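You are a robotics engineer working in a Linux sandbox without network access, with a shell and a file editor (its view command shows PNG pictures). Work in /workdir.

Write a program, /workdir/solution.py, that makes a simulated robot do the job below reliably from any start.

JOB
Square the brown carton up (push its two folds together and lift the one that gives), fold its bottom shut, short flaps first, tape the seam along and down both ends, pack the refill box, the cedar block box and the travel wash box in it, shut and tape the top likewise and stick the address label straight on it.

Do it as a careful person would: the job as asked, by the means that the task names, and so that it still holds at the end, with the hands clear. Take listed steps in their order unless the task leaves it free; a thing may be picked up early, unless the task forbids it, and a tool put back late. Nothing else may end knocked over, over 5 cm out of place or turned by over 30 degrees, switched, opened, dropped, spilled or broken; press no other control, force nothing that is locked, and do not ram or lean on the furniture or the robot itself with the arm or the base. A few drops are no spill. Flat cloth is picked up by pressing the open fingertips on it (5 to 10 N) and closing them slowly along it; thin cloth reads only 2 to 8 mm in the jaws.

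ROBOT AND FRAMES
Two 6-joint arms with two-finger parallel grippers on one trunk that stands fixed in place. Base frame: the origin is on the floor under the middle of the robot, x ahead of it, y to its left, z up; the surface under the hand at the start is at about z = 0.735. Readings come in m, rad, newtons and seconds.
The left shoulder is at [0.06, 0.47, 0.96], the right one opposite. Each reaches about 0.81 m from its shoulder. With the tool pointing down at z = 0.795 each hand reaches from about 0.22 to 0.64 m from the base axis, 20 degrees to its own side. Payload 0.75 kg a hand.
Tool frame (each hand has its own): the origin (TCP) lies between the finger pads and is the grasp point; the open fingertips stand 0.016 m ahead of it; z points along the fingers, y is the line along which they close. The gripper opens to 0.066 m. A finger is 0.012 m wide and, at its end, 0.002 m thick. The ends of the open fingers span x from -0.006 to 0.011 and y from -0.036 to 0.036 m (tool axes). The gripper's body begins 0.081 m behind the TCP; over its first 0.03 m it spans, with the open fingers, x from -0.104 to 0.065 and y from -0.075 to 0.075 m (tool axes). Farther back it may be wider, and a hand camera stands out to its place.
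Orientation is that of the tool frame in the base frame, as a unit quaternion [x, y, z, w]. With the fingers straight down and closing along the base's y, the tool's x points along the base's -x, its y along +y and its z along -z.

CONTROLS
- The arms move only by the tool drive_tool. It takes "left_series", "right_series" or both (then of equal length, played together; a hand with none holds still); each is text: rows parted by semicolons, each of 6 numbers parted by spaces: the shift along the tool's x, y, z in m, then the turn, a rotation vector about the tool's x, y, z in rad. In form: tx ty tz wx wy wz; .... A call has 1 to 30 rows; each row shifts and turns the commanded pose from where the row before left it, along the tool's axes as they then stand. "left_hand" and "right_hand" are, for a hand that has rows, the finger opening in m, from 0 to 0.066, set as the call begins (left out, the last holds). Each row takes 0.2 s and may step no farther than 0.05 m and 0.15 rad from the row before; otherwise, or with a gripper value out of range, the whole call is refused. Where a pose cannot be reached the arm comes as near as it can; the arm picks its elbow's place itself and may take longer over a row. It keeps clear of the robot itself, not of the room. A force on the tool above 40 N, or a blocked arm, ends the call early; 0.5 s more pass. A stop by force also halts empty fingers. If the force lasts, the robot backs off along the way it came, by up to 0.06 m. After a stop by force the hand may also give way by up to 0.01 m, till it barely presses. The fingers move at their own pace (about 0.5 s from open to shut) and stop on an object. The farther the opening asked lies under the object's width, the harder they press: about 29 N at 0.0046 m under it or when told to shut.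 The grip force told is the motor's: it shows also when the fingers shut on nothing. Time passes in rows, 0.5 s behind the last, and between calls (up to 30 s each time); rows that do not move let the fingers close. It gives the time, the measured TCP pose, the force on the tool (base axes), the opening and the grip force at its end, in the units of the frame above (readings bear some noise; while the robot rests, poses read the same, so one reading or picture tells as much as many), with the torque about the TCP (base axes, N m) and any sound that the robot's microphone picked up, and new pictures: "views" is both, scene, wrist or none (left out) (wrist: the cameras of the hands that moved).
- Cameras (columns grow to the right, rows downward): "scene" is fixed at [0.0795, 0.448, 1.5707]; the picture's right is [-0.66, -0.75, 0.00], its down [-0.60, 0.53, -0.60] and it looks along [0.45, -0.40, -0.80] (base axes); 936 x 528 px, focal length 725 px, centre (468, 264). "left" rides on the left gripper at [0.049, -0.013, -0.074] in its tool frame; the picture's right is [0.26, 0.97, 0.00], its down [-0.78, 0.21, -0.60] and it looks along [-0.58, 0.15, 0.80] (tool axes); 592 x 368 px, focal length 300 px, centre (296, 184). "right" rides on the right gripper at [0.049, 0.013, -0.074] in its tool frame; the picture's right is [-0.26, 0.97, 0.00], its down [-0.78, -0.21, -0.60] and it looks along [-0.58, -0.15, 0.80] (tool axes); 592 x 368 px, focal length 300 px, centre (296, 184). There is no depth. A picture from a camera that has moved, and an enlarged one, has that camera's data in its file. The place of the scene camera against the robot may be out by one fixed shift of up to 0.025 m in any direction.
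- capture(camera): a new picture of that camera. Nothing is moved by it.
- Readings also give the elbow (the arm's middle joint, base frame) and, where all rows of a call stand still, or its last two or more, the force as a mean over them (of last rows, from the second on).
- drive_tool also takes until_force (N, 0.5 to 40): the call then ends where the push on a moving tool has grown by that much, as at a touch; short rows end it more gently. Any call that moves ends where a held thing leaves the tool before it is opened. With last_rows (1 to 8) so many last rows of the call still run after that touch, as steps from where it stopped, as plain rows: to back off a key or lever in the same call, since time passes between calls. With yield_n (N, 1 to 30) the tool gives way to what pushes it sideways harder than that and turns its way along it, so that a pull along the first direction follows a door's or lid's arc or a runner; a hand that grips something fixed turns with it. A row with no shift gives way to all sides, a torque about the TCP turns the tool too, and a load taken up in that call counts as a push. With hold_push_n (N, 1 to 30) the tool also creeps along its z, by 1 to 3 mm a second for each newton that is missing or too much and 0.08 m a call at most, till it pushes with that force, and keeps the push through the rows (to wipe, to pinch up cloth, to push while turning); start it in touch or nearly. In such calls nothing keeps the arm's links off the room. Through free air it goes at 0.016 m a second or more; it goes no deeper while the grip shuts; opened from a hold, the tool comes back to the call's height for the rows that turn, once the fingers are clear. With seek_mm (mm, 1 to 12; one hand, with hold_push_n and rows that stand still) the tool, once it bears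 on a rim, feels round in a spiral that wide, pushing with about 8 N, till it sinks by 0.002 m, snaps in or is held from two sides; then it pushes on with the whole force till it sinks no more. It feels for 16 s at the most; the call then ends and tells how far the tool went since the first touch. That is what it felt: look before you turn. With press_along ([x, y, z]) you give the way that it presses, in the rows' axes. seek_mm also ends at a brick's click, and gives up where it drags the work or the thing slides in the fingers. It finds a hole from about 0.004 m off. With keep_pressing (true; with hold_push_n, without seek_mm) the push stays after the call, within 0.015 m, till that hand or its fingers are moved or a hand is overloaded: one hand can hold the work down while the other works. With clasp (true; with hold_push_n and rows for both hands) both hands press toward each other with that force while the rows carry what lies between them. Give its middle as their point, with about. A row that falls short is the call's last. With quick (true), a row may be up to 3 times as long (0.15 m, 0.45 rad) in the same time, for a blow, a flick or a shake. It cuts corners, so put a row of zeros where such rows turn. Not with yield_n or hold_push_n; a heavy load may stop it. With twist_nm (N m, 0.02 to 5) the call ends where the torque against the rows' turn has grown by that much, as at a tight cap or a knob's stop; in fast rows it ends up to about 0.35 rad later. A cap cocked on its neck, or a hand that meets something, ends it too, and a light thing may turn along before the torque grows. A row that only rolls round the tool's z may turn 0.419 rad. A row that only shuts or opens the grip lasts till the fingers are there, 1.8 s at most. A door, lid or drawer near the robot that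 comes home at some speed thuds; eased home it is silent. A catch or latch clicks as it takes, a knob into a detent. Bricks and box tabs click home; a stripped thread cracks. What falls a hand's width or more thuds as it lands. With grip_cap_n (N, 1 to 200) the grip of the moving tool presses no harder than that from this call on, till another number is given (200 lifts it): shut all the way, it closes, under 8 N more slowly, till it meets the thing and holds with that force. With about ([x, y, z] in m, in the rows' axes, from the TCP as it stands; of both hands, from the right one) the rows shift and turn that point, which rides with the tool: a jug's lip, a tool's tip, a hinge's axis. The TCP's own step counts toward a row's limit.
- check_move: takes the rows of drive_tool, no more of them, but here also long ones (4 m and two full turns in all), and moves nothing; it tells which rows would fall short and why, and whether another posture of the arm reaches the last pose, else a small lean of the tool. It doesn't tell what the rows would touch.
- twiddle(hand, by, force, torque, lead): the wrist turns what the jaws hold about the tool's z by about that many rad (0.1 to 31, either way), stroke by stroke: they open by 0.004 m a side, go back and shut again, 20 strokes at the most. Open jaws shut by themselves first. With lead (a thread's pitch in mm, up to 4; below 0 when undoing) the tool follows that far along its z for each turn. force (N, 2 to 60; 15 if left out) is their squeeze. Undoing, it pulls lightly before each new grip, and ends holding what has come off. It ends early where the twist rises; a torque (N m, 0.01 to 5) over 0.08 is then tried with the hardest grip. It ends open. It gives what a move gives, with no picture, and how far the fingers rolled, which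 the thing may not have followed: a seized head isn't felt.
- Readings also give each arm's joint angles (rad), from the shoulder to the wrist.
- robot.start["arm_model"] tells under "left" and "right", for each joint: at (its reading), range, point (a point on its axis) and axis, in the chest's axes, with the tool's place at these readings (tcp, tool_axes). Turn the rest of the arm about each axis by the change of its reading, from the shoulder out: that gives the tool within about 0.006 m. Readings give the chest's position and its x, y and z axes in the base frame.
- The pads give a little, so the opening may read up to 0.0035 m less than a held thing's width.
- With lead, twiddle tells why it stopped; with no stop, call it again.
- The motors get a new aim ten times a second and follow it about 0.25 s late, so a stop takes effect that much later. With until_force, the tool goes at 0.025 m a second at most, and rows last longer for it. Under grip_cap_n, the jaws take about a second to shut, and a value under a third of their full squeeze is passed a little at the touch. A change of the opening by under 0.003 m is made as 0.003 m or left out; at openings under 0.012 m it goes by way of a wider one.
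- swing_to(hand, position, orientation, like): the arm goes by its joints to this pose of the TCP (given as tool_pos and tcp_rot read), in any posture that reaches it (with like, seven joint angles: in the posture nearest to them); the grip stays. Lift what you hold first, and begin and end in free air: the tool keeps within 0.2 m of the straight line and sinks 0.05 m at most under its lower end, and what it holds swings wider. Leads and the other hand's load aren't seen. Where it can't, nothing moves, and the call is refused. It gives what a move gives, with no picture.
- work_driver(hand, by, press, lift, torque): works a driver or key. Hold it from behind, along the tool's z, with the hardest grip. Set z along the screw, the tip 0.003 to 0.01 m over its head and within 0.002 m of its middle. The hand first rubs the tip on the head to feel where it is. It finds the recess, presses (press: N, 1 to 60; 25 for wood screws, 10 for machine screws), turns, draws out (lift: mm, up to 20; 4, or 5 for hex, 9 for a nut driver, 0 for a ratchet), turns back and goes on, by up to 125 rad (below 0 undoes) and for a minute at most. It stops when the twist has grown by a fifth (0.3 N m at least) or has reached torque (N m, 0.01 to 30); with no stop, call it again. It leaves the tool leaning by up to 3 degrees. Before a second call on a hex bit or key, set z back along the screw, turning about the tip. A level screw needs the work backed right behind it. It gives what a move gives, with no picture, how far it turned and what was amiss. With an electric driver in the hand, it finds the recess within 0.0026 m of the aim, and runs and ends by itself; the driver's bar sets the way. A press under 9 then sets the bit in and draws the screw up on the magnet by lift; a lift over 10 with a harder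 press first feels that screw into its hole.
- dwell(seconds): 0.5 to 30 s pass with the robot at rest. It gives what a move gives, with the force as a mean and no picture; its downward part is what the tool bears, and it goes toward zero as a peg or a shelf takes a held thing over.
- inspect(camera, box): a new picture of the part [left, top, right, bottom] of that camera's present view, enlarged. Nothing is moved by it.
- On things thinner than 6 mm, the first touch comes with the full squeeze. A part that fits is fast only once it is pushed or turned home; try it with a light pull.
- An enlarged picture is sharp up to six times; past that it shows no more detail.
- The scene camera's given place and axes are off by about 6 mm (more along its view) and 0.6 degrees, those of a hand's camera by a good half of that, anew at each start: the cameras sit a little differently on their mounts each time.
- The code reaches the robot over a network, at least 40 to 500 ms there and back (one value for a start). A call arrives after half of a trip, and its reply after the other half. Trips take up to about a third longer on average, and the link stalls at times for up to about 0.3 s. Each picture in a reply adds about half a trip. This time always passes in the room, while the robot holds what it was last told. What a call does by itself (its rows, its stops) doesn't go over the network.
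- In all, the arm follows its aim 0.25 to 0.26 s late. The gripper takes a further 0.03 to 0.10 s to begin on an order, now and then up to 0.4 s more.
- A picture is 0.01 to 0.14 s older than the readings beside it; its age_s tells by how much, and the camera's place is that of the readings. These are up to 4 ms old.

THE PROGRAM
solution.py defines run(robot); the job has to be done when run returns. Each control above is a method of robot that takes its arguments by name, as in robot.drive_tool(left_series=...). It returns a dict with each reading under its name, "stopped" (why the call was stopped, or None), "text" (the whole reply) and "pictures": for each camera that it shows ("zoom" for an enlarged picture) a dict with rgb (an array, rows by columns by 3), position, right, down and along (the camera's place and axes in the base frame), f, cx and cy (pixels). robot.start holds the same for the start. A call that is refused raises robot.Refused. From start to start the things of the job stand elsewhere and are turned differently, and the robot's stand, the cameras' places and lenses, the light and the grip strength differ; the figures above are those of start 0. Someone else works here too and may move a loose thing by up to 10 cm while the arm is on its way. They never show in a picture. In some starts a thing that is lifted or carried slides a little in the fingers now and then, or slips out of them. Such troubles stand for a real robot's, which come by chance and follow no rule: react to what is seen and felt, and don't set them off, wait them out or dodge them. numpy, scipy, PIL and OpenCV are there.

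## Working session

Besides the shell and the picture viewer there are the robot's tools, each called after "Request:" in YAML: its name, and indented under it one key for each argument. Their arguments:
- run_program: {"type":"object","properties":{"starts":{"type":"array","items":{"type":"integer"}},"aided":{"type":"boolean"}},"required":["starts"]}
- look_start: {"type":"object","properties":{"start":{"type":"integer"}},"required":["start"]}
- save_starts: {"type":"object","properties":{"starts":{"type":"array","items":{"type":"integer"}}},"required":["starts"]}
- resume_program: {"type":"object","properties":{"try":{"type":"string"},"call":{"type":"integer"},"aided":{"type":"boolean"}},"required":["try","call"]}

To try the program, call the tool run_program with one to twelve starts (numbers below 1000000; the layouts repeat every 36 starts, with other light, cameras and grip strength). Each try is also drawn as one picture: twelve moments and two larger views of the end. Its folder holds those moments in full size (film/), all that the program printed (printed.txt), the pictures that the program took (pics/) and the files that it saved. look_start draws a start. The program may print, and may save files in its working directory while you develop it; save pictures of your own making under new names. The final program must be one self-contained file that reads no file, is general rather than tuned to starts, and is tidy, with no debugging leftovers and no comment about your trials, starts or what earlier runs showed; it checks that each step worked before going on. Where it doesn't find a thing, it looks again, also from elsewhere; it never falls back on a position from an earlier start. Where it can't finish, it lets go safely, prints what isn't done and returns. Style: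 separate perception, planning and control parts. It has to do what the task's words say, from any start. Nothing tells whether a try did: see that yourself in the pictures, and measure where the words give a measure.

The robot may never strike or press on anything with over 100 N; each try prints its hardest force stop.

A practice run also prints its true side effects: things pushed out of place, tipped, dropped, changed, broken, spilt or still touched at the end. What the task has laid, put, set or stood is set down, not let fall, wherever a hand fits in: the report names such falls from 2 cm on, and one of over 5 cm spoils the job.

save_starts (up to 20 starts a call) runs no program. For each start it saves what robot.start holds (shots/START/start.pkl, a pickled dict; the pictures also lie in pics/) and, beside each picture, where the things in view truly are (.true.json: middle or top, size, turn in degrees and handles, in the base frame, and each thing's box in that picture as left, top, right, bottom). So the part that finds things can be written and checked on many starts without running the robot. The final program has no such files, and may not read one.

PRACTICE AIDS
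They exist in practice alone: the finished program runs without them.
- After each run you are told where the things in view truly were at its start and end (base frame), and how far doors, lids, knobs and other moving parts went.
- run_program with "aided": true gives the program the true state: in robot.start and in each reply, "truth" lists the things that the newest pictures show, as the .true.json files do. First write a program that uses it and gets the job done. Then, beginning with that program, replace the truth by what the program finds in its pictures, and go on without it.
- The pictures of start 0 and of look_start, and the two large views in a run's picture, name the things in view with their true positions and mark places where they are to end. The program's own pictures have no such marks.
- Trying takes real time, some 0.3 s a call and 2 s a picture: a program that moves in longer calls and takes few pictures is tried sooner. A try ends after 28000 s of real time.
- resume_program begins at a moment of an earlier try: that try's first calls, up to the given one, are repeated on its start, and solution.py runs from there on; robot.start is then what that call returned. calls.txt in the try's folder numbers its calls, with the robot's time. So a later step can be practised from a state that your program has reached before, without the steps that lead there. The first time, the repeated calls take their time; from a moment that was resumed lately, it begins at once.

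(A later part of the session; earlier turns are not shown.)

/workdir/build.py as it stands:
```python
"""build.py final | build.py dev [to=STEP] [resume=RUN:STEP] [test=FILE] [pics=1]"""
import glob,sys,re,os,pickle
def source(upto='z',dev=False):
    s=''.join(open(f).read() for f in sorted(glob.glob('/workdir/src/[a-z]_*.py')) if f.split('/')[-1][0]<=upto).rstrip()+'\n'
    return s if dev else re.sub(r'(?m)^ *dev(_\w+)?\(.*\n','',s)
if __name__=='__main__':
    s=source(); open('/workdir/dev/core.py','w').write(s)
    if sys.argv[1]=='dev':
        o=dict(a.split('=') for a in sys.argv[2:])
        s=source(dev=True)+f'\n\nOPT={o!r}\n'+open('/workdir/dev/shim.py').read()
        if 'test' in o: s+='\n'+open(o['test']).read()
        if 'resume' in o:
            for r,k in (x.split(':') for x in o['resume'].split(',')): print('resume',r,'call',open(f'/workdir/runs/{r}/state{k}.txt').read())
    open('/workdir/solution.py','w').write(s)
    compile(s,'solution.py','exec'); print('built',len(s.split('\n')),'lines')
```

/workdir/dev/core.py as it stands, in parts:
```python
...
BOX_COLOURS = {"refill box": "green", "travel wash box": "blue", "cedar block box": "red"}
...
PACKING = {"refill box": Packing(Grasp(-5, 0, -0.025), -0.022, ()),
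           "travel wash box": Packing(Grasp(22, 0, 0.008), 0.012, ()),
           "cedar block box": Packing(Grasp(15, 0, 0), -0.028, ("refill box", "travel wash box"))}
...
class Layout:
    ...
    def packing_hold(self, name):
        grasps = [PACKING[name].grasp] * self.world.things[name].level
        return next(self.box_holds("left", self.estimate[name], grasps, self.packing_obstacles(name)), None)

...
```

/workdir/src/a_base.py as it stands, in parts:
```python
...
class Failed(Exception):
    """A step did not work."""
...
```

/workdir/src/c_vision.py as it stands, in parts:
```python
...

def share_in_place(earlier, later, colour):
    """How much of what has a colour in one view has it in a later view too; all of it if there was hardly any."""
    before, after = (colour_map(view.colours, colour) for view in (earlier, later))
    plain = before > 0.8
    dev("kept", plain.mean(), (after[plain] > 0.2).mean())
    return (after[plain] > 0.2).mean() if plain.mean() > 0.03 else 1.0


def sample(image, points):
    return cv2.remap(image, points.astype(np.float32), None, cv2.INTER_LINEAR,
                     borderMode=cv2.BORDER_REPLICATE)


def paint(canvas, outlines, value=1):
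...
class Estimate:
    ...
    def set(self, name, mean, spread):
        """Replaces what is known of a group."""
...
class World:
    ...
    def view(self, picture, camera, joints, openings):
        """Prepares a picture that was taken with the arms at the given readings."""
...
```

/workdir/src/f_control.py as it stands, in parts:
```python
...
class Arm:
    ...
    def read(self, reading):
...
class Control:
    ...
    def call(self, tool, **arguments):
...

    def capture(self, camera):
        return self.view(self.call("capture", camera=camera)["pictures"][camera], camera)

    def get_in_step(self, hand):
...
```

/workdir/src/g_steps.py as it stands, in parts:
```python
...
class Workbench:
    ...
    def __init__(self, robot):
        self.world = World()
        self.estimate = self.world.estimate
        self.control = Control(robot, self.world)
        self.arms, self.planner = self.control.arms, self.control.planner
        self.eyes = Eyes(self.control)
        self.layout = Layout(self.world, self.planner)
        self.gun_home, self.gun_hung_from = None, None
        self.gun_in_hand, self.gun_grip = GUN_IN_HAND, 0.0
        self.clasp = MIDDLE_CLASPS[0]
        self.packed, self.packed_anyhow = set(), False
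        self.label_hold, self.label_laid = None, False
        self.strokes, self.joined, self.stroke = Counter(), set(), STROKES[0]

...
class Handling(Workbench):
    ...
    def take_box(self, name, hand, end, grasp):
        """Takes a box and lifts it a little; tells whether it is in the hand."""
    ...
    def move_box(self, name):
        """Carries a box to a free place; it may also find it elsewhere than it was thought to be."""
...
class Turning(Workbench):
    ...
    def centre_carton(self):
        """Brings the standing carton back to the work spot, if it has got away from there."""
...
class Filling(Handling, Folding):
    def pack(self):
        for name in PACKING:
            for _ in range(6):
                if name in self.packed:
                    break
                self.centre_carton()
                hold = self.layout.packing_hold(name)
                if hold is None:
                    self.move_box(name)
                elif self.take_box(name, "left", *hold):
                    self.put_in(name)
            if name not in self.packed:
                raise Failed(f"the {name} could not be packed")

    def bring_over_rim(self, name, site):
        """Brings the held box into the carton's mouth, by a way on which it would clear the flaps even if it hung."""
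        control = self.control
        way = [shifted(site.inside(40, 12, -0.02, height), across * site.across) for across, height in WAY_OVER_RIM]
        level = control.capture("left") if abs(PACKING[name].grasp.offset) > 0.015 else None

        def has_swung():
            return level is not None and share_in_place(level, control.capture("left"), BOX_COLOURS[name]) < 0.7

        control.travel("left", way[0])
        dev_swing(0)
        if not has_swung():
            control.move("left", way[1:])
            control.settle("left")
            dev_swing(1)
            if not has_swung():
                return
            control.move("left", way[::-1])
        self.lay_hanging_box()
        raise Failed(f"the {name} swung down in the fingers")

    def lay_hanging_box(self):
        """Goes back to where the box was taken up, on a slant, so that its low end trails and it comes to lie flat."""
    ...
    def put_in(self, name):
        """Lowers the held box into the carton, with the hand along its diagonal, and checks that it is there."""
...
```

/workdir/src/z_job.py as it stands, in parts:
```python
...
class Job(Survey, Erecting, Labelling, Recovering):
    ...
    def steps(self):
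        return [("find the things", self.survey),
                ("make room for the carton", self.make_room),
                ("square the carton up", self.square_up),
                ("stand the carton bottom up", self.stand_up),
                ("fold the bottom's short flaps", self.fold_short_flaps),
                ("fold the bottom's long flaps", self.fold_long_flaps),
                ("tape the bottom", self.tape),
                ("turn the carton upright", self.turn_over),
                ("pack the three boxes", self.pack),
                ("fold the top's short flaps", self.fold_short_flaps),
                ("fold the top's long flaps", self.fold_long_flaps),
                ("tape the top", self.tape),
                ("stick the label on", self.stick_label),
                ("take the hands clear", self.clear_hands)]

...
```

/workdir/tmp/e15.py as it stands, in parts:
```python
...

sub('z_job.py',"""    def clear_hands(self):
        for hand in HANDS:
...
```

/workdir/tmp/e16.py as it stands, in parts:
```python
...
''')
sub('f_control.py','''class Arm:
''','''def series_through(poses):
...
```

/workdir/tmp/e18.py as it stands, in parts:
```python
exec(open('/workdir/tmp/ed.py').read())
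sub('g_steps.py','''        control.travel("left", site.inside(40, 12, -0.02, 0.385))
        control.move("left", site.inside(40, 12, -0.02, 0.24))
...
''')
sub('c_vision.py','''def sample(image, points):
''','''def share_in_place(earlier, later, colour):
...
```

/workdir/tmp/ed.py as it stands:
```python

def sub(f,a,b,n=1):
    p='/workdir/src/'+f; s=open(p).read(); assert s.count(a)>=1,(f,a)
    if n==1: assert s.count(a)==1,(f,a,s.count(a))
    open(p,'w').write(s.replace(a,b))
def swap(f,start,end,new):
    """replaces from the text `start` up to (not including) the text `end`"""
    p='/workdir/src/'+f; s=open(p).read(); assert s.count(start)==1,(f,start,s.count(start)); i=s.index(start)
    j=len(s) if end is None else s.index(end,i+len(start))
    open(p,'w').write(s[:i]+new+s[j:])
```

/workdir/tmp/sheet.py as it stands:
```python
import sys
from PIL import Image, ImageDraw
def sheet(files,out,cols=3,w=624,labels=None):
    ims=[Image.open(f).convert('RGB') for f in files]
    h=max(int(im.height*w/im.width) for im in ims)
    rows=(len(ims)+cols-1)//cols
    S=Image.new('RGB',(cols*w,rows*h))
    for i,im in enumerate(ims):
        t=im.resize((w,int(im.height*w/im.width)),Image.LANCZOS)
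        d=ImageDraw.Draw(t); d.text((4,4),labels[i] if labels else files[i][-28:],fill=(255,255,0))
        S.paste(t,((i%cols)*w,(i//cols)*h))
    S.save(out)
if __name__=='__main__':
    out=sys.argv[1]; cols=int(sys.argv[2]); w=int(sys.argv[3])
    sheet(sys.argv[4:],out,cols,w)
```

```bash
cd /workdir && cat > tmp/e19.py <<'EOF'
exec(open('/workdir/tmp/ed.py').read())
swap('c_vision.py','def share_in_place(','def sample(image','''def share_in_place(earlier, later, colour):
    """How much of what has a colour in one picture has it in a later one too; all of it if there was hardly any."""
    def lead(picture):
        channels = list(np.log(cv2.split(cv2.GaussianBlur(picture["rgb"].astype(np.float32), (0, 0), 2) + 4)))
        own = channels.pop(("red", "green", "blue").index(colour))
        return own - np.maximum(*channels)

    plain = lead(earlier) > 0.2
    dev("kept", plain.mean(), (lead(later)[plain] > 0.05).mean())
    return (lead(later)[plain] > 0.05).mean() if plain.mean() > 0.03 else 1.0


''')
sub('f_control.py','''    def capture(self, camera):
        return self.view(self.call("capture", camera=camera)["pictures"][camera], camera)
''','''    def picture(self, camera):
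        return self.call("capture", camera=camera)["pictures"][camera]

    def capture(self, camera):
        return self.view(self.picture(camera), camera)
''')
sub('g_steps.py','''        level = control.capture("left") if abs(PACKING[name].grasp.offset) > 0.015 else None

        def has_swung():
            return level is not None and share_in_place(level, control.capture("left"), BOX_COLOURS[name]) < 0.7
''','''        watched = abs(PACKING[name].grasp.offset) > 0.015 and name not in self.taken_back
        level = control.picture("left") if watched else None

        def has_swung():
            return watched and share_in_place(level, control.picture("left"), BOX_COLOURS[name]) < 0.7
''')
sub('g_steps.py','''        """Brings the held box into the carton's mouth, by a way on which it would clear the flaps even if it hung."""
''','''        """Brings the held box into the carton's mouth, by a way on which it would clear the flaps even if it hung.

        A box that is held near one end is watched meanwhile, and taken back once if it swings down.
        """
''')
sub('g_steps.py','''        self.lay_hanging_box()
        raise''','''        self.taken_back.add(name)
        self.lay_hanging_box()
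        raise''')
sub('g_steps.py','''        self.packed, self.packed_anyhow = set(), False
''','''        self.packed, self.packed_anyhow, self.taken_back = set(), False, set()
''')
swap('g_steps.py','    def pack(self):','    def bring_over_rim','''    def pack(self, name):
        for _ in range(6):
            if name in self.packed:
                return
            self.centre_carton()
            hold = self.layout.packing_hold(name)
            if hold is None:
                self.move_box(name)
            elif self.take_box(name, "left", *hold):
                self.put_in(name)
        if name not in self.packed:
            raise Failed(f"the {name} could not be packed")

''')
sub('z_job.py','''                ("pack the three boxes", self.pack),
''','''                *[(f"pack the {name}", functools.partial(self.pack, name)) for name in PACKING],
''')
EOF
python3 tmp/e19.py; sed -n 1,22p src/a_base.py; sed -n '/^class Taping/,/^class Filling/p' src/g_steps.py
```

```text
"""Erects, tapes, packs, shuts and labels a carton with a two-armed robot.

Parts: geometry and kinematics, perception, planning, control, and the job's steps.
Lengths are in m and forces in N. Angles are in rad in the kinematics and the
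estimator, and in degrees where a hand pose is described.
"""
import contextlib
import copy
import itertools
import re
from collections import Counter, namedtuple

import cv2
import numpy as np
from scipy.spatial.transform import Rotation

# ----------------------------------------------------------------------------
# Geometry and kinematics
# ----------------------------------------------------------------------------
X, Y, Z = np.eye(3)
ZERO = NO_FORCE = np.zeros(3)
TABLE, TABLE_NEAR_EDGE, TABLE_LEFT_EDGE = 0.735, 0.25, 0.6
class Taping(Handling, Folding):
    """Runs the tape gun up the far end, along the seam and down the near end."""

    def roller_place(self, site):
        gun = compose(self.arms["right"].pose, self.gun_in_hand)
        return site.local(gun.p + gun.R @ GUN_ROLLER) - site.top * Z

    def gun_at(self, site, along, height, lean):
        """The gun is tipped aside, the more the weaker the grip, so that its push keeps it on its stop in the jaws."""
        roll = np.interp(lean, (-68, -33, 13, 39), (np.interp(self.gun_grip, (23, 31), (18, 12.5)), 8.5, 7, 5))
        return site.roller(self.gun_in_hand, along, self.stroke.across, height, lean, roll)

    def roll_to(self, site, along, height, lean, speed=0.008, force=None):
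        self.control.move("right", self.gun_at(site, along, height, lean), force=force, speed=speed, turning=0.06)
        dev("  roll", "%.0f %.0f %.0f" % (1000 * along, 1000 * height, lean), (1000 * self.roller_place(site)).round().astype(int), "P", site.local(site.centre + self.arms["right"].push).round().astype(int), "rips", self.control.sounds.count("rip"), "w", self.arms["right"].opening, "%.0f" % self.arms["right"].squeeze, gun_truth(site))

    def roll_on_wall(self, site, along, heights, lean):
        """Rolls along an end wall, harder until the tape is heard to run on from its start; gives the last aim."""
        inward, sounds = -np.sign(along), self.control.sounds
        before = max(sounds.count("rip"), 1)
        for height in heights:
            while True:
                self.roll_to(site, along, height + self.gun_give(site), lean)
                enough = self.stroke.push if sounds.count("rip") > before else 4.8
                if inward * self.arms["right"].push @ site.along > enough or abs(along) < 0.075:
                    break
                along += 0.007 * inward
        return along

    def gun_give(self, site):
        """Against a wall the gun turns in the jaws: its roller sinks about as far as it seems to be in the wall."""
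        return np.clip(HALF_LENGTH + CARD + ROLLER_RADIUS - abs(self.roller_place(site)[0]), 0, 0.025)

    def roll_on_top(self, site, along, lean):
        """Rolls along the top, aimed just under where the roller bears; gives how far it has sunk."""
        before = self.roller_place(site)[2]
        self.roll_to(site, along, np.clip(before - 0.003, -0.015, 0.025), lean, force=-7 * Z)
        return before - self.roller_place(site)[2]

    def steady_carton(self, site, across, force):
        self.control.move("left", site.side_hold(0.025, across, 0.02))
        self.control.settle("left")
        self.control.move("left", site.side_hold(0.025, across, 0.004), speed=0.01)
        self.control.stay(["left"], 3, force={"left": -force * Z})

    def lift_left_hand(self):
        self.control.stay(["left"], 2, force={"left": NO_FORCE})
        self.control.shift("left", 0.025 * Z, speed=0.015)

    def fetch_gun(self):
        """Takes the gun, lets it sag to its stop in the jaws, and shows it to the left hand's camera."""
        control, arm, site = self.control, self.arms["right"], self.site()
        self.take_gun()
        control.shift("right", 0.04 * Z)
        control.grip("right", 0, 5, GENTLE_GRIP)
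        control.grip("right", 0, 3)
        control.shift("right", 0.16 * Z - 0.04 * Y)
        self.gun_in_hand, self.gun_grip = GUN_IN_HAND, arm.squeeze
        control.travel("right", self.gun_at(site, 0.165, 0.05, 18))
        self.estimate.set("held gun", 0, HeldGun.SPREAD)
        gun, sightings = compose(arm.pose, GUN_IN_HAND), 0
        points = np.vstack([gun.p + block(vec(0.18, 0.08, 0.1), 0.07 * X) @ gun.R.T,
                            site.area((0.05,), (-0.075, 0.075)) + site.top * Z])
        for slew in (0, 40, 15, 55):
            side = swing(swing(-site.along, site.across, slew), Z, 25)
            view = self.eyes.look("left", points, distance=0.27, side=side)
            self.eyes.examine(view, ["carton"])
            sightings += self.world.find_held_gun(view, arm.pose)
            dev_seen(self.world, view, ["held gun"], ["held gun"])
            dev("held gun", sightings, self.estimate["held gun"], self.estimate.spread("held gun"))
            if sightings == 2:
                break
        self.gun_in_hand = self.world.things["held gun"].in_hand(self.estimate["held gun"])

    def tape_far_end(self, site):
        """Starts the tape on the far wall and rolls up over the edge."""
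        self.roll_to(site, 0.155, 0.045, 18)
        self.control.settle("right")
        self.roll_to(site, 0.15, -0.04, 32, speed=0.02)
        along = self.roll_on_wall(site, 0.099, (-0.045, -0.032, -0.018), 39)
        for height in np.arange(0.002, 0.06, 0.005):
            self.roll_to(site, along, height, 39)
            if height > 0.01 and self.roller_place(site)[0] < along + 0.01:
                break
        self.roll_to(site, 0.08, height, 14)

    def tape_seam(self, site):
        """Rolls along the seam until the roller drops off the near edge; gives where that is."""
        self.roll_to(site, 0.08, 0.009, 14, speed=0.005)
        for along in (0.08, 0.08, 0.07, 0.058, 0.045):
            self.roll_on_top(site, along, 13)
        self.lift_left_hand()
        self.control.move("left", site.astride_seam(-0.055, 0.01, 0.05))
        self.control.travel("left", site.side_hold(-0.04, 0.085, 0.045))
        self.steady_carton(site, 0.06, 15)
        for along, lean in ((0.02, 5), (-0.005, -5), (-0.03, -15), (-0.055, -25), (-0.075, -33)):
            self.roll_on_top(site, along, lean)
        top = self.roller_place(site)[2]
        for along in np.arange(-0.083, -0.14, -0.008):
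            self.roll_to(site, along, top - 0.003, -33)
            if self.roller_place(site)[2] < top - 0.007:
                break
        return along - 0.008, top - 0.018

    def tape_near_end(self, site, edge, height):
        """Rolls down the near wall, and tips the gun and draws it off so that its blade cuts the tape."""
        self.roll_to(site, edge, height, -48, force=NO_FORCE)
        self.lift_left_hand()
        self.steady_carton(site, 0, 22)
        self.roll_to(site, edge, height, -68)
        self.control.settle("right", tolerance=0.004)
        along = self.roll_on_wall(site, edge + 0.03, height - vec(0, 0.012, 0.024, 0.036), -68)
        cuts, height = self.control.sounds.count("snap"), height - 0.036 + self.gun_give(site)
        for along, lean in ((along, -56), (along, -48), (along, -40), (-0.14, -35), (-0.175, -30)):
            if self.control.sounds.count("snap") == cuts:
                self.roll_to(site, along, height, lean, speed=0.012)
        self.control.move("right", [self.gun_at(site, *stop) for stop in (
            (min(along, -0.15), height + 0.01, -38), (-0.17, 0.04, -30), (-0.12, 0.11, -20))], speed=0.02)

    def run_tape(self):
        """One stroke with the gun, which is then laid back."""
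        control, site = self.control, self.site()
        control.sounds.clear()
        self.stroke = STROKES[self.strokes[site.stance] % len(STROKES)]
        self.strokes[site.stance] += 1
        self.tape_far_end(site)
        self.tape_near_end(site, *self.tape_seam(site))
        dev("tape", control.sounds.count("rip"), control.sounds.count("snap"), truth=True)
        self.lift_left_hand()
        control.shift("left", 0.07 * Z + 0.08 * unit(flat(SHOULDER["left"] - site.centre)))
        self.put_gun_back()

    def taped_spots(self):
        """Looks at the carton from both ends, and tells for each spot of the seam and the ends whether tape shows."""
        taped = np.zeros(len(TAPE_SPOTS), bool)
        for beyond, hand in itertools.product((0.03, 0.11), HANDS[::-1]):
            self.park(OTHER[hand])
            self.expect_flaps((80, 80), 91, 0.3)
            self.eyes.locate("carton", hand)
            view = self.look_along_seam(hand, beyond)
            self.expect_flaps((80, 80), 91, 0.3)
            self.eyes.examine(view, ["carton"])
            contrast = self.world.tape_contrast(view)
            dev("taped", self.flap_angle(-1), self.flap_angle(1), [int(1000 * contrast.get(spot, -0.009)) for spot in range(17)])
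            taped[[spot for spot in contrast if contrast[spot] > 0.06]] = True
            if taped.all():
                break
        return taped

    def check_tape(self):
        """Tells for each spot whether tape shows on it, and takes up how the flaps stand."""
        taped = self.taped_spots()
        if taped[:SEAM_SPOTS].sum() > 4:
            self.joined.add(self.world.carton.stance)
            self.expect_flaps((90, 90), 91, 0.02)
        else:
            self.expect_flaps((54, 54), 91, 0.15)
        if not taped.all():
            self.eyes.locate("carton", "left")
        return taped

    def tape(self):
        """Tapes until the strip is whole. After three strokes, one that ends a little high on a wall will do."""
        stance = self.world.carton.stance
        for count in itertools.count():
            if self.strokes[stance]:
                taped = self.check_tape()
                if taped.all() or (self.strokes[stance] > 2 and taped[:-2].all()):
                    return
            if count == 3:
                raise Failed("the tape does not stick all along the seam")
            self.fold_long_flaps()
            self.fetch_gun()
            self.hold_long_flaps()
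            self.run_tape()


class Filling(Handling, Folding):
```

```bash
cd /workdir && mkdir -p aside && mv runs/119_start587 runs/119_start596 aside/ && cat tmp/ends.py | head -30 && python3 tmp/ends.py 119; mv aside/119_* runs/
```

```text
import sys,glob,os,re
sys.path.insert(0,'/workdir/tmp'); from sheet import sheet
runs=sorted(glob.glob(f'/workdir/runs/{sys.argv[1]}_start*'))
num=lambda f:int(os.path.basename(f).split('_')[0])
fs=[sorted(glob.glob(r+'/pics/*_left.png'),key=num)[-1] for r in runs]
sheet(fs,'/workdir/tmp/s1.png',3,500,[r.split('start')[-1] for r in runs])
```

View /workdir/tmp/s1.png

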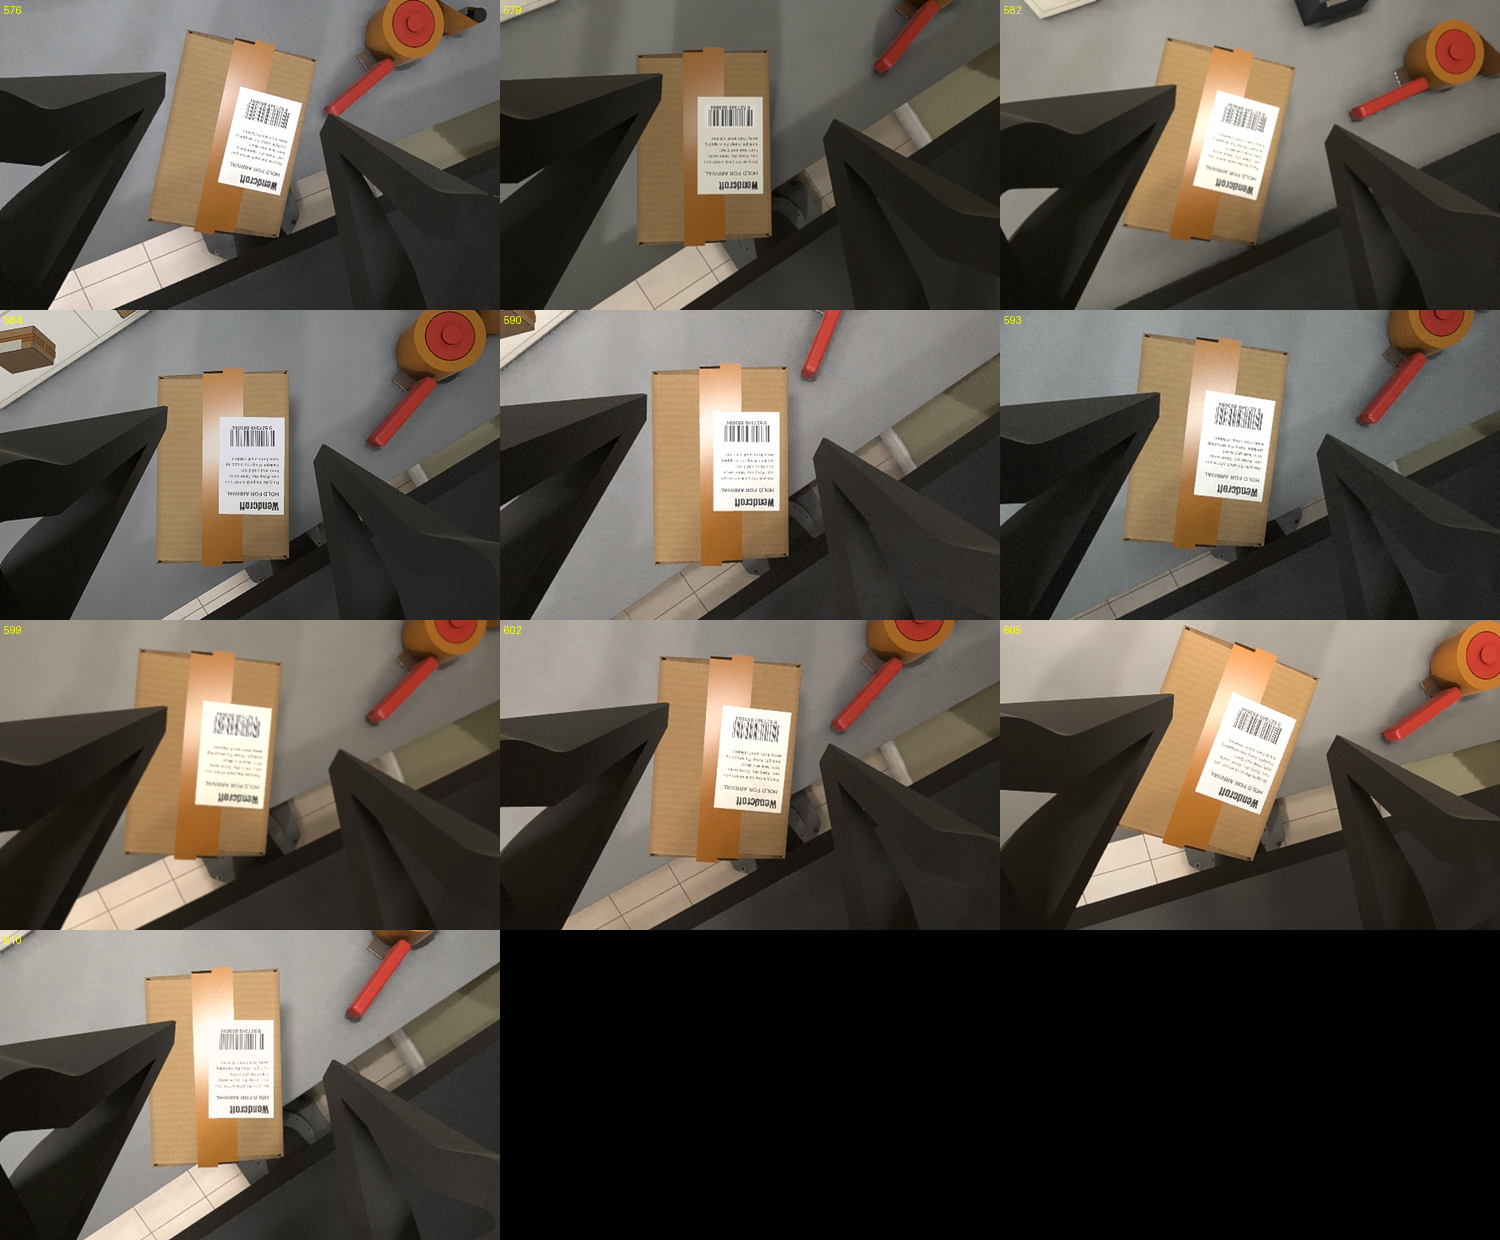

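```bash
cd /workdir && sed -i 's/^import copy$/import copy\nimport functools/' src/a_base.py && cat tmp/seams.py; for s in 579 602; do ls runs/119_start$s/pics/*.png | xargs -n1 basename | sort -n | sed 's/\.png//; s/_left/L/; s/_right/R/; s/_scene/S/; s/_zoom/Z/' | tr '\n' ' '; echo; done
```

```text
import sys,glob,os,re,json,numpy as np
from PIL import Image,ImageDraw
runs=sorted(glob.glob(f'/workdir/runs/{sys.argv[1]}_start*'))
num=lambda f:int(os.path.basename(f).split('_')[0])
al=np.array([np.cos(np.radians(-34)),np.sin(np.radians(-34)),0]); ac=np.array([-al[1],al[0],0])
rows=[]
for r in runs:
    hits=[]
    for f in sorted(glob.glob(r+'/pics/*_left.json')+glob.glob(r+'/pics/*_right.json'),key=num):
        j=json.load(open(f)); j=j.get('camera',j) if isinstance(j.get('camera'),dict) else j
        end=1 if 'right' in f else -1
        p=np.array(j['position'])
        for st,c in (('B',np.array([.345,-.035,.935])),('T',np.array([.355,0,.87]))):
            m=c+end*0.065*al-np.array([0,0,.02]); s=p-m; d=np.linalg.norm(s); want=(end*al+np.array([0,0,1]))/2**.5
            if s@want/d>0.955 and 0.2<d<0.36 and -np.array(j['along'])@s/d>0.85: hits.append((num(f),end,st,s@want/d,f[:-4]+'png',m,j))
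    pairs=[(a,b) for a in hits for b in hits if a[1]==1 and b[1]==-1 and a[2]==b[2] and 0<b[0]-a[0]<14]
    if not pairs: print(r,'none'); continue
    last=max(num(f) for f in glob.glob(r+'/pics/*.png'))
    groups={}
    for a,b in pairs: groups.setdefault((a[0],b[0]),[]).append((a,b))
    keys=sorted(groups); print(r[-3:],last,keys)
    top=keys[-1]; gaps=[k2[0]-k1[0] for k1,k2 in zip(keys,keys[1:])]; bot=keys[int(np.argmax(gaps))] if gaps else top
    row=[]
    for k,st in ((bot,'B'),(top,'T')):
        g=next((g for g in groups[k] if g[0][2]==st),groups[k][0])
        for h in g:
            j=h[6]; v=h[5]-np.array(j['position']); z=v@j['along']; u=j['cx']+j['f']*(v@j['right'])/z; w=j['cy']+j['f']*(v@j['down'])/z
            im=Image.open(h[4]).convert('RGB').crop((int(u-125),int(w-115),int(u+125),int(w+135))).resize((200,200),Image.LANCZOS)
            ImageDraw.Draw(im).text((3,3),f'{r[-3:]} {st} {h[0]}',fill=(255,255,0)); row.append(im)
    rows.append(row)
S=Image.new('RGB',(1600,200*((len(rows)+1)//2)))
for i,row in enumerate(rows):
    for k,im in enumerate(row): S.paste(im,((i%2)*800+k*200,(i//2)*200))
S.save('/workdir/tmp/s1.png')
000L 000R 000S 008R 011R 015R 019R 023R 028L 032L 036L 039L 043L 046S 050L 067L 071L 078R 094L 095R 099L 102L 106L 112R 149L 153L 156L 159L 174L 177L 183R 198L 199R 212L 215R 222L 241R 245R 248R 254L 274R 278L 285R 303L 306L 310L 316L 392R 396R 400R 404L 407L 411R 415R 418L 421L 424L 431R 436R 440R 464L 467L 470L 474L 482L 484L 488L 498L 501L 505L 526L 530L 533L 555L 559L 562L 567R 580L 581R 596L 599R 604L 623R 629L 647R 652L 659L 664R 667R 670R 692L 695L 700R 703R 706R 727L 730R 746L 749L 752L 760L 839R 843R 847R 851L 854L 858R 861R 865L 868L 871L 875R 890L 893L 897L 905L 992R 996R 1000R 1004L 1007L 1011R 1015R 1019L 1022L 1025L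 1028R 1031R 1034R 1040L 1059R 1063L 1070R 1087L 1090L 1094L 1101L 1183R 1187R 1190R 1194L 1197L 1201R 1204R 1208L 1211L 1214L 1220R 1224L 1229R 1233R 1237L 1240L 1244R 1247R 1251L 1254L 1257L 1260R 1275L 1278L 1282L 1289L 1367R 1371R 1374R 1378L 1381L 1385R 1388R 1392L 1395L 1398L 1401R 1417L 1420L 1425L 1433L 1507R 1511R 1515R 1519L 1522L 1526R 1529R 1532R 1535R 1549Z 1553L 1556L 1559L 1587L 1588L 
000L 000R 000S 008R 011R 015R 019R 023R 028L 032L 036L 040L 043L 046S 050R 067R 074L 081L 097L 100L 106R 142L 146L 149L 153L 167L 171L 177R 191L 192R 206L 209R 216L 235R 242L 259R 264L 269L 276R 281R 284R 304L 308R 322L 326L 331L 339L 423R 428R 432R 436L 439L 444R 447R 451L 454L 457L 460R 474L 477L 481L 489L 575R 580R 583R 587L 590L 594R 597R 602L 605L 608L 611R 627L 630L 634L 638L 644L 729R 733R 737R 743L 746L 750R 753R 757L 760L 763L 769R 774L 779R 782R 786L 789L 793R 796R 800L 803L 806L 810R 823L 827L 831L 839L 924R 928R 932R 936L 939L 944R 947R 951L 954L 957L 960R 974L 978L 982L 989L 1068R 1072R 1075R 1079L 1082L 1085L 1092R 1095R 1099R 1120L 1123L 1132L 1134L 1138L 1151R 1155L 1159L 1162L 1165L 1170L 1175L 1178L 1181L 1184L 1197L 1200L 1210L 1212L 1216L 1226L 1229L 1232L 1253L 1256L 1259L 1282L 1285L 1288L 1294R 1307L 1308R 1320L 1323L 1337L 1340R 1346L 1364R 1370L 1389R 1394L 1400R 1416L 1420L 1424L 1431L 1515R 1519R 1522R 1526L 1529L 1533R 1536R 1540L 1543L 1546L 1549R 1566L 1569L 1573L 1581L 1659R 1663R 1666R 1670L 1673L 1676R 1679R 1689Z 1692L 1720L 1721L 
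```

```bash
cd /workdir && A=runs/119_start579/pics; B=runs/119_start602/pics; python3 tmp/sheet.py tmp/s1.png 6 270 $A/847_right.png $A/854_left.png $A/1000_right.png $A/1007_left.png $A/1190_right.png $A/1197_left.png $A/1374_right.png $A/1381_left.png $A/1515_right.png $A/1522_left.png $A/400_right.png $A/407_left.png $B/432_right.png $B/439_left.png $B/583_right.png $B/590_left.png $B/737_right.png $B/746_left.png $B/932_right.png $B/939_left.png $B/1075_right.png $B/1082_left.png $B/1522_right.png $B/1529_left.png
```

```text
(no output)
```

View /workdir/tmp/s1.png

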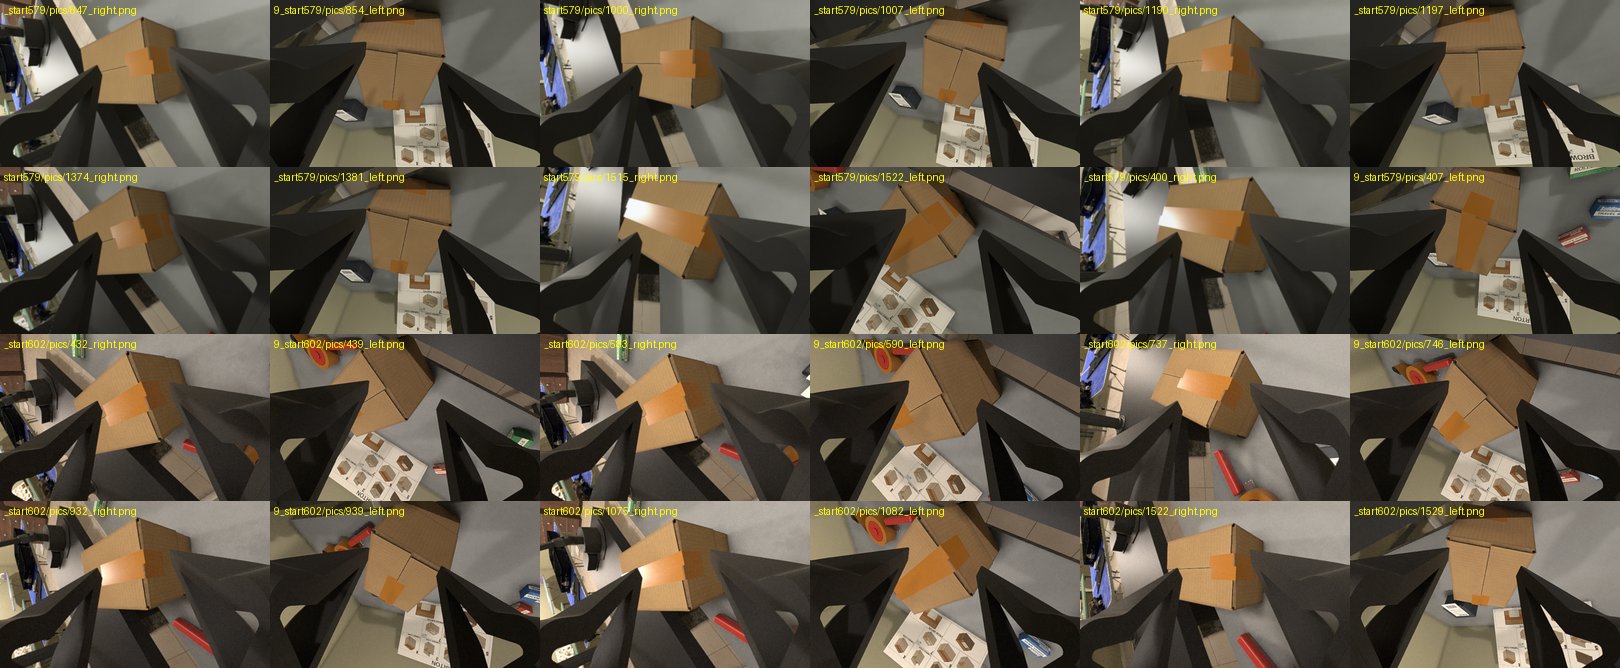

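```bash
cd /workdir && python3 build.py dev gun=1; cat tmp/lat.py
```

```text
built 3283 lines
import sys,re,glob,numpy as np
for d in sorted(sum((glob.glob('/workdir/runs/'+a+'*') for a in sys.argv[1:]),[])):
    print(d[-12:]); rows=[]
    for l in open(d+'/log.txt'):
        if l.startswith('PARAM') or 'TROUBLE' in l: print(l.strip()[:150])
        if re.match(r'\d+ held \[',l): rows=[]
        m=re.match(r'(\d+) +roll (-?\d+) (-?\d+) (-?\d+) \[(.*?)\] P \[(.*?)\] rips (\d+) w (\S+) (\d+).*roll (\S+) tilt (\d+) roller \((.*?)\)(?: c\((.*?)\))?',l)
        if m: rows.append([*map(int,m.group(2,3,4)),*map(int,m.group(5).split()),*map(int,m.group(6).split()),int(m.group(7)),float(m.group(8)),int(m.group(9)),int(m.group(10)),int(m.group(11)),*map(int,m.group(12).split()),int(m.group(13).split()[1]) if m.group(13) else 0])
        if re.match(r'(\d+) tape (\d+) (\d+)',l) and rows:
            r=np.array(rows); far=r[r[:,2]==39]; top=r[(r[:,2]<=13)&(r[:,2]>=-33)&(r[:,0]>-110)]; near=r[r[:,2]==-68]; f=lambda a:' '.join('%d'%v for v in a)
            lat=lambda a:f(a[:,15]-a[:,17])
            print('  g%d'%r[0,11],'free',lat(r[1:2]),'far',lat(far[[0,2,-3]]),'r%d'%far[-1,9],'| top',lat(top[[0,2,4,6,8,-1]]),'roll',f(top[[2,-1],12]),'r%d'%(top[-1,9]-far[-1,9]),'| near',lat(near),'z',f(near[:,16]),'roll',f(near[[0,-1],12]),'aim',f(near[[0,-1],0]),'r',f(near[:,9]-top[-1,9]))
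```

Request:
run_program:
  starts: [579,602,587,596]
  aided: true

```text
start 579: the program ran to its end; ended at 2748 s after 1958 calls; force stops 0; side effects: none; picture: runs/120_start579/film.png
truly, at the start (base frame, m): brown carton middle [0.467, -0.033, 0.737], turned -88.0 degrees; refill box middle [0.303, 0.239, 0.755], turned 87.0 degrees; brown carton inside top [0.407, -0.036, 0.813], turned -88.0 degrees; cedar block box middle [0.451, 0.149, 0.75], turned -60.0 degrees; travel wash box middle [0.451, 0.295, 0.752], turned 74.0 degrees; address label middle [0.555, -0.4, 0.81], turned -96.0 degrees; brown carton left bottom flap middle [0.366, -0.002, 0.743], turned to 0.0 degrees (shut 90.0, open 0.0); brown carton front bottom flap middle [0.363, -0.037, 0.737], turned to 0.0 degrees (shut 90.0, open 0.0); brown carton back bottom flap middle [0.369, -0.187, 0.746], turned to 0.0 degrees (shut 90.0, open 0.0); brown carton left wall middle [0.466, 0.002, 0.743], turned to 2.0 degrees (shut 90.0, open 0.0); brown carton back wall middle [0.473, -0.183, 0.746], turned to 178.0 degrees (shut 90.0, open 0.0); brown carton left top flap middle [0.565, 0.005, 0.743], turned to 0.0 degrees (shut 90.0, open 0.0); brown carton front top flap middle [0.571, -0.03, 0.737], turned to 0.0 degrees (shut 90.0, open 0.0)
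truly, at the end (base frame, m): brown carton middle [0.317, -0.066, 0.802], turned 148.0 degrees; address label middle [0.338, -0.026, 0.87], turned 57.0 degrees; red tape gun middle [0.384, -0.467, 0.764], turned -73.0 degrees
truly, parts that move: brown carton left bottom flap turns from 90 (shut) to 0 (open) degrees: 0 at the start, 0 to 163.2 on the way, 89.8 at the end; brown carton front bottom flap turns from 90 (shut) to 0 (open) degrees: 0 at the start, -2.4 to 90.5 on the way, 90.1 at the end; brown carton back bottom flap turns from 90 (shut) to 0 (open) degrees: 0 at the start, -7.9 to 90.5 on the way, 90 at the end; brown carton left wall turns from 90 (shut) to 0 (open) degrees: 2 at the start, 2 to 135 on the way, 87.8 at the end; brown carton back wall turns from 90 (shut) to 0 (open) degrees: 178 at the start, 45 to 178 on the way, 92.2 at the end; brown carton left top flap turns from 90 (shut) to 0 (open) degrees: 0 at the start, 0 to 161 on the way, 93.3 at the end; brown carton front top flap turns from 90 (shut) to 0 (open) degrees: 0 at the start, -4.6 to 90.5 on the way, 90.4 at the end; brown carton right bottom flap turns from 90 (shut) to 0 (open) degrees: -0 at the start, -0 to 160.4 on the way, 89.7 at the end
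Setback: the tape does not stick all along the seam.
TROUBLE step 6 call 858 the tape does not stick all along the seam
ALL DONE

start 602: the program ran to its end; ended at 810 s after 376 calls; force stops 0; side effects: none; picture: runs/120_start602/film.png
truly, at the start (base frame, m): brown carton middle [0.435, 0.12, 0.737], turned -90.0 degrees; brown carton inside top [0.375, 0.12, 0.813], turned -90.0 degrees; cedar block box middle [0.652, 0.31, 0.75], turned 152.0 degrees; travel wash box middle [0.649, 0.154, 0.752], turned -96.0 degrees; address label middle [0.565, -0.275, 0.81], turned -90.0 degrees; brown carton back bottom flap middle [0.331, -0.03, 0.746], turned to 0.0 degrees (shut 90.0, open 0.0); brown carton right bottom flap middle [0.335, -0.065, 0.739], turned to -0.0 degrees (shut 90.0, open 0.0); brown carton back wall middle [0.435, -0.03, 0.746], turned to 178.0 degrees (shut 90.0, open 0.0); brown carton right wall middle [0.435, -0.065, 0.739], turned to 2.0 degrees (shut 90.0, open 0.0); brown carton front bottom flap middle [0.331, 0.12, 0.737], turned to 0.0 degrees (shut 90.0, open 0.0); brown carton left wall middle [0.435, 0.155, 0.743], turned to 2.0 degrees (shut 90.0, open 0.0); brown carton back top flap middle [0.539, -0.03, 0.746], turned to 0.0 degrees (shut 90.0, open 0.0); brown carton right top flap middle [0.535, -0.065, 0.739], turned to -0.0 degrees (shut 90.0, open 0.0); brown carton left top flap middle [0.535, 0.155, 0.743], turned to 0.0 degrees (shut 90.0, open 0.0); brown carton left bottom flap middle [0.335, 0.155, 0.743], turned to 0.0 degrees (shut 90.0, open 0.0); brown carton front top flap middle [0.539, 0.12, 0.737], turned to 0.0 degrees (shut 90.0, open 0.0)
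truly, at the end (base frame, m): refill box middle [0.344, 0.383, 0.755], turned -164.0 degrees; brown carton inside top [0.375, 0.12, 0.813], turned -90.0 degrees; cedar block box middle [0.652, 0.31, 0.75], turned 152.0 degrees; travel wash box middle [0.678, 0.069, 0.752], turned -96.0 degrees; address label middle [0.565, -0.275, 0.81], turned -90.0 degrees; red tape gun middle [0.368, -0.318, 0.764], turned -65.0 degrees
truly, parts that move: brown carton back bottom flap turns from 90 (shut) to 0 (open) degrees: 0 at the start, 0 to 0 on the way, 0 at the end; brown carton right bottom flap turns from 90 (shut) to 0 (open) degrees: -0 at the start, -0 to -0 on the way, -0 at the end; brown carton back wall turns from 90 (shut) to 0 (open) degrees: 178 at the start, 178 to 178 on the way, 178 at the end; brown carton right wall turns from 90 (shut) to 0 (open) degrees: 2 at the start, 2 to 2 on the way, 2 at the end; brown carton front bottom flap turns from 90 (shut) to 0 (open) degrees: 0 at the start, 0 to 0 on the way, 0 at the end; brown carton left wall turns from 90 (shut) to 0 (open) degrees: 2 at the start, 2 to 2 on the way, 2 at the end; brown carton back top flap turns from 90 (shut) to 0 (open) degrees: 0 at the start, 0 to 0 on the way, 0 at the end; brown carton right top flap turns from 90 (shut) to 0 (open) degrees: -0 at the start, -0 to -0 on the way, -0 at the end
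Setback: the travel wash box could not be moved to a better place.
TROUBLE step 1 call 116 the travel wash box could not be moved to a better place
Setback: the travel wash box could not be moved to a better place.
TROUBLE step 1 call 180 the travel wash box could not be moved to a better place
Setback: the travel wash box could not be moved to a better place.
TROUBLE step 1 call 244 the travel wash box could not be moved to a better place
Setback: the travel wash box could not be moved to a better place.
TROUBLE step 1 call 308 the travel wash box could not be moved to a better place
Setback: the travel wash box could not be moved to a better place.
TROUBLE step 1 call 372 the travel wash box could not be moved to a better place
FAILED 1 make room for the carton the travel wash box could not be moved to a better place

start 587: the program ran to its end; ended at 1319 s after 966 calls; force stops 0; side effects: none; picture: runs/120_start587/film.png
truly, at the start (base frame, m): refill box middle [0.388, 0.4, 0.755], turned 19.0 degrees; brown carton inside top [0.313, 0.077, 0.813], turned -70.0 degrees; cedar block box middle [0.407, 0.317, 0.75], turned 179.0 degrees; travel wash box middle [0.511, 0.4, 0.752], turned 124.0 degrees; address label middle [0.616, -0.343, 0.81], turned -60.0 degrees; brown carton back bottom flap middle [0.323, -0.079, 0.746], turned to 0.0 degrees (shut 90.0, open 0.0); brown carton front bottom flap middle [0.271, 0.061, 0.737], turned to 0.0 degrees (shut 90.0, open 0.0); brown carton left bottom flap middle [0.263, 0.096, 0.743], turned to 0.0 degrees (shut 90.0, open 0.0); brown carton back wall middle [0.421, -0.043, 0.746], turned to 178.0 degrees (shut 90.0, open 0.0); brown carton left wall middle [0.356, 0.131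, 0.743], turned to 2.0 degrees (shut 90.0, open 0.0); brown carton left top flap middle [0.45, 0.165, 0.743], turned to 0.0 degrees (shut 90.0, open 0.0); brown carton back top flap middle [0.518, -0.007, 0.746], turned to 0.0 degrees (shut 90.0, open 0.0); brown carton front top flap middle [0.466, 0.134, 0.737], turned to 0.0 degrees (shut 90.0, open 0.0)
truly, at the end (base frame, m): brown carton middle [0.304, -0.062, 0.802], turned 147.0 degrees; address label middle [0.327, -0.024, 0.87], turned 57.0 degrees; red tape gun middle [0.415, -0.409, 0.764], turned -75.0 degrees
truly, parts that move: brown carton back bottom flap turns from 90 (shut) to 0 (open) degrees: 0 at the start, -9.2 to 90.3 on the way, 90.1 at the end; brown carton front bottom flap turns from 90 (shut) to 0 (open) degrees: 0 at the start, -3.5 to 90.4 on the way, 90.1 at the end; brown carton left bottom flap turns from 90 (shut) to 0 (open) degrees: 0 at the start, 0 to 159.5 on the way, 89.8 at the end; brown carton back wall turns from 90 (shut) to 0 (open) degrees: 178 at the start, 45 to 178 on the way, 92.6 at the end; brown carton left wall turns from 90 (shut) to 0 (open) degrees: 2 at the start, 2 to 135 on the way, 87.4 at the end; brown carton left top flap turns from 90 (shut) to 0 (open) degrees: 0 at the start, 0 to 158.9 on the way, 90.8 at the end; brown carton back top flap turns from 90 (shut) to 0 (open) degrees: 0 at the start, -1.8 to 90.4 on the way, 90.3 at the end; brown carton front top flap turns from 90 (shut) to 0 (open) degrees: 0 at the start, -4.3 to 90.3 on the way, 90.3 at the end
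ALL DONE

start 596: the program ran to its end; ended at 1363 s after 975 calls; force stops 0; side effects: none; picture: runs/120_start596/film.png
truly, at the start (base frame, m): brown carton middle [0.385, 0.12, 0.737], turned -90.0 degrees; refill box middle [0.324, 0.378, 0.755], turned 137.0 degrees; brown carton inside top [0.325, 0.12, 0.813], turned -90.0 degrees; cedar block box middle [0.607, 0.178, 0.75], turned -20.0 degrees; travel wash box middle [0.539, 0.283, 0.752], turned -118.0 degrees; address label middle [0.515, -0.275, 0.81], turned -90.0 degrees; brown carton back bottom flap middle [0.281, -0.03, 0.746], turned to 0.0 degrees (shut 90.0, open 0.0); brown carton left wall middle [0.385, 0.155, 0.743], turned to 2.0 degrees (shut 90.0, open 0.0); brown carton right bottom flap middle [0.285, -0.065, 0.739], turned to -0.0 degrees (shut 90.0, open 0.0); brown carton left bottom flap middle [0.285, 0.155, 0.743], turned to 0.0 degrees (shut 90.0, open 0.0); brown carton back wall middle [0.385, -0.03, 0.746], turned to 178.0 degrees (shut 90.0, open 0.0); brown carton left top flap middle [0.485, 0.155, 0.743], turned to 0.0 degrees (shut 90.0, open 0.0); brown carton front bottom flap middle [0.281, 0.12, 0.737], turned to 0.0 degrees (shut 90.0, open 0.0); brown carton front top flap middle [0.489, 0.12, 0.737], turned to 0.0 degrees (shut 90.0, open 0.0); brown carton back top flap middle [0.489, -0.03, 0.746], turned to 0.0 degrees (shut 90.0, open 0.0); red tape gun middle [0.333, -0.316, 0.764], turned -70.0 degrees
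truly, at the end (base frame, m): brown carton middle [0.314, -0.068, 0.802], turned 148.0 degrees; address label middle [0.338, -0.029, 0.87], turned 57.0 degrees; red tape gun middle [0.332, -0.318, 0.764], turned -71.0 degrees
truly, parts that move: brown carton back bottom flap turns from 90 (shut) to 0 (open) degrees: 0 at the start, -9.6 to 90.4 on the way, 90.1 at the end; brown carton left wall turns from 90 (shut) to 0 (open) degrees: 2 at the start, 2 to 135 on the way, 87.4 at the end; brown carton right bottom flap turns from 90 (shut) to 0 (open) degrees: -0 at the start, -0 to 159.9 on the way, 89.7 at the end; brown carton left bottom flap turns from 90 (shut) to 0 (open) degrees: 0 at the start, 0 to 158.9 on the way, 89.8 at the end; brown carton back wall turns from 90 (shut) to 0 (open) degrees: 178 at the start, 45 to 178 on the way, 92.6 at the end; brown carton left top flap turns from 90 (shut) to 0 (open) degrees: 0 at the start, 0 to 161.1 on the way, 94.6 at the end; brown carton front bottom flap turns from 90 (shut) to 0 (open) degrees: 0 at the start, -4.8 to 90.6 on the way, 90 at the end; brown carton front top flap turns from 90 (shut) to 0 (open) degrees: 0 at the start, -4.3 to 90.5 on the way, 90.4 at the end
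ALL DONE
```

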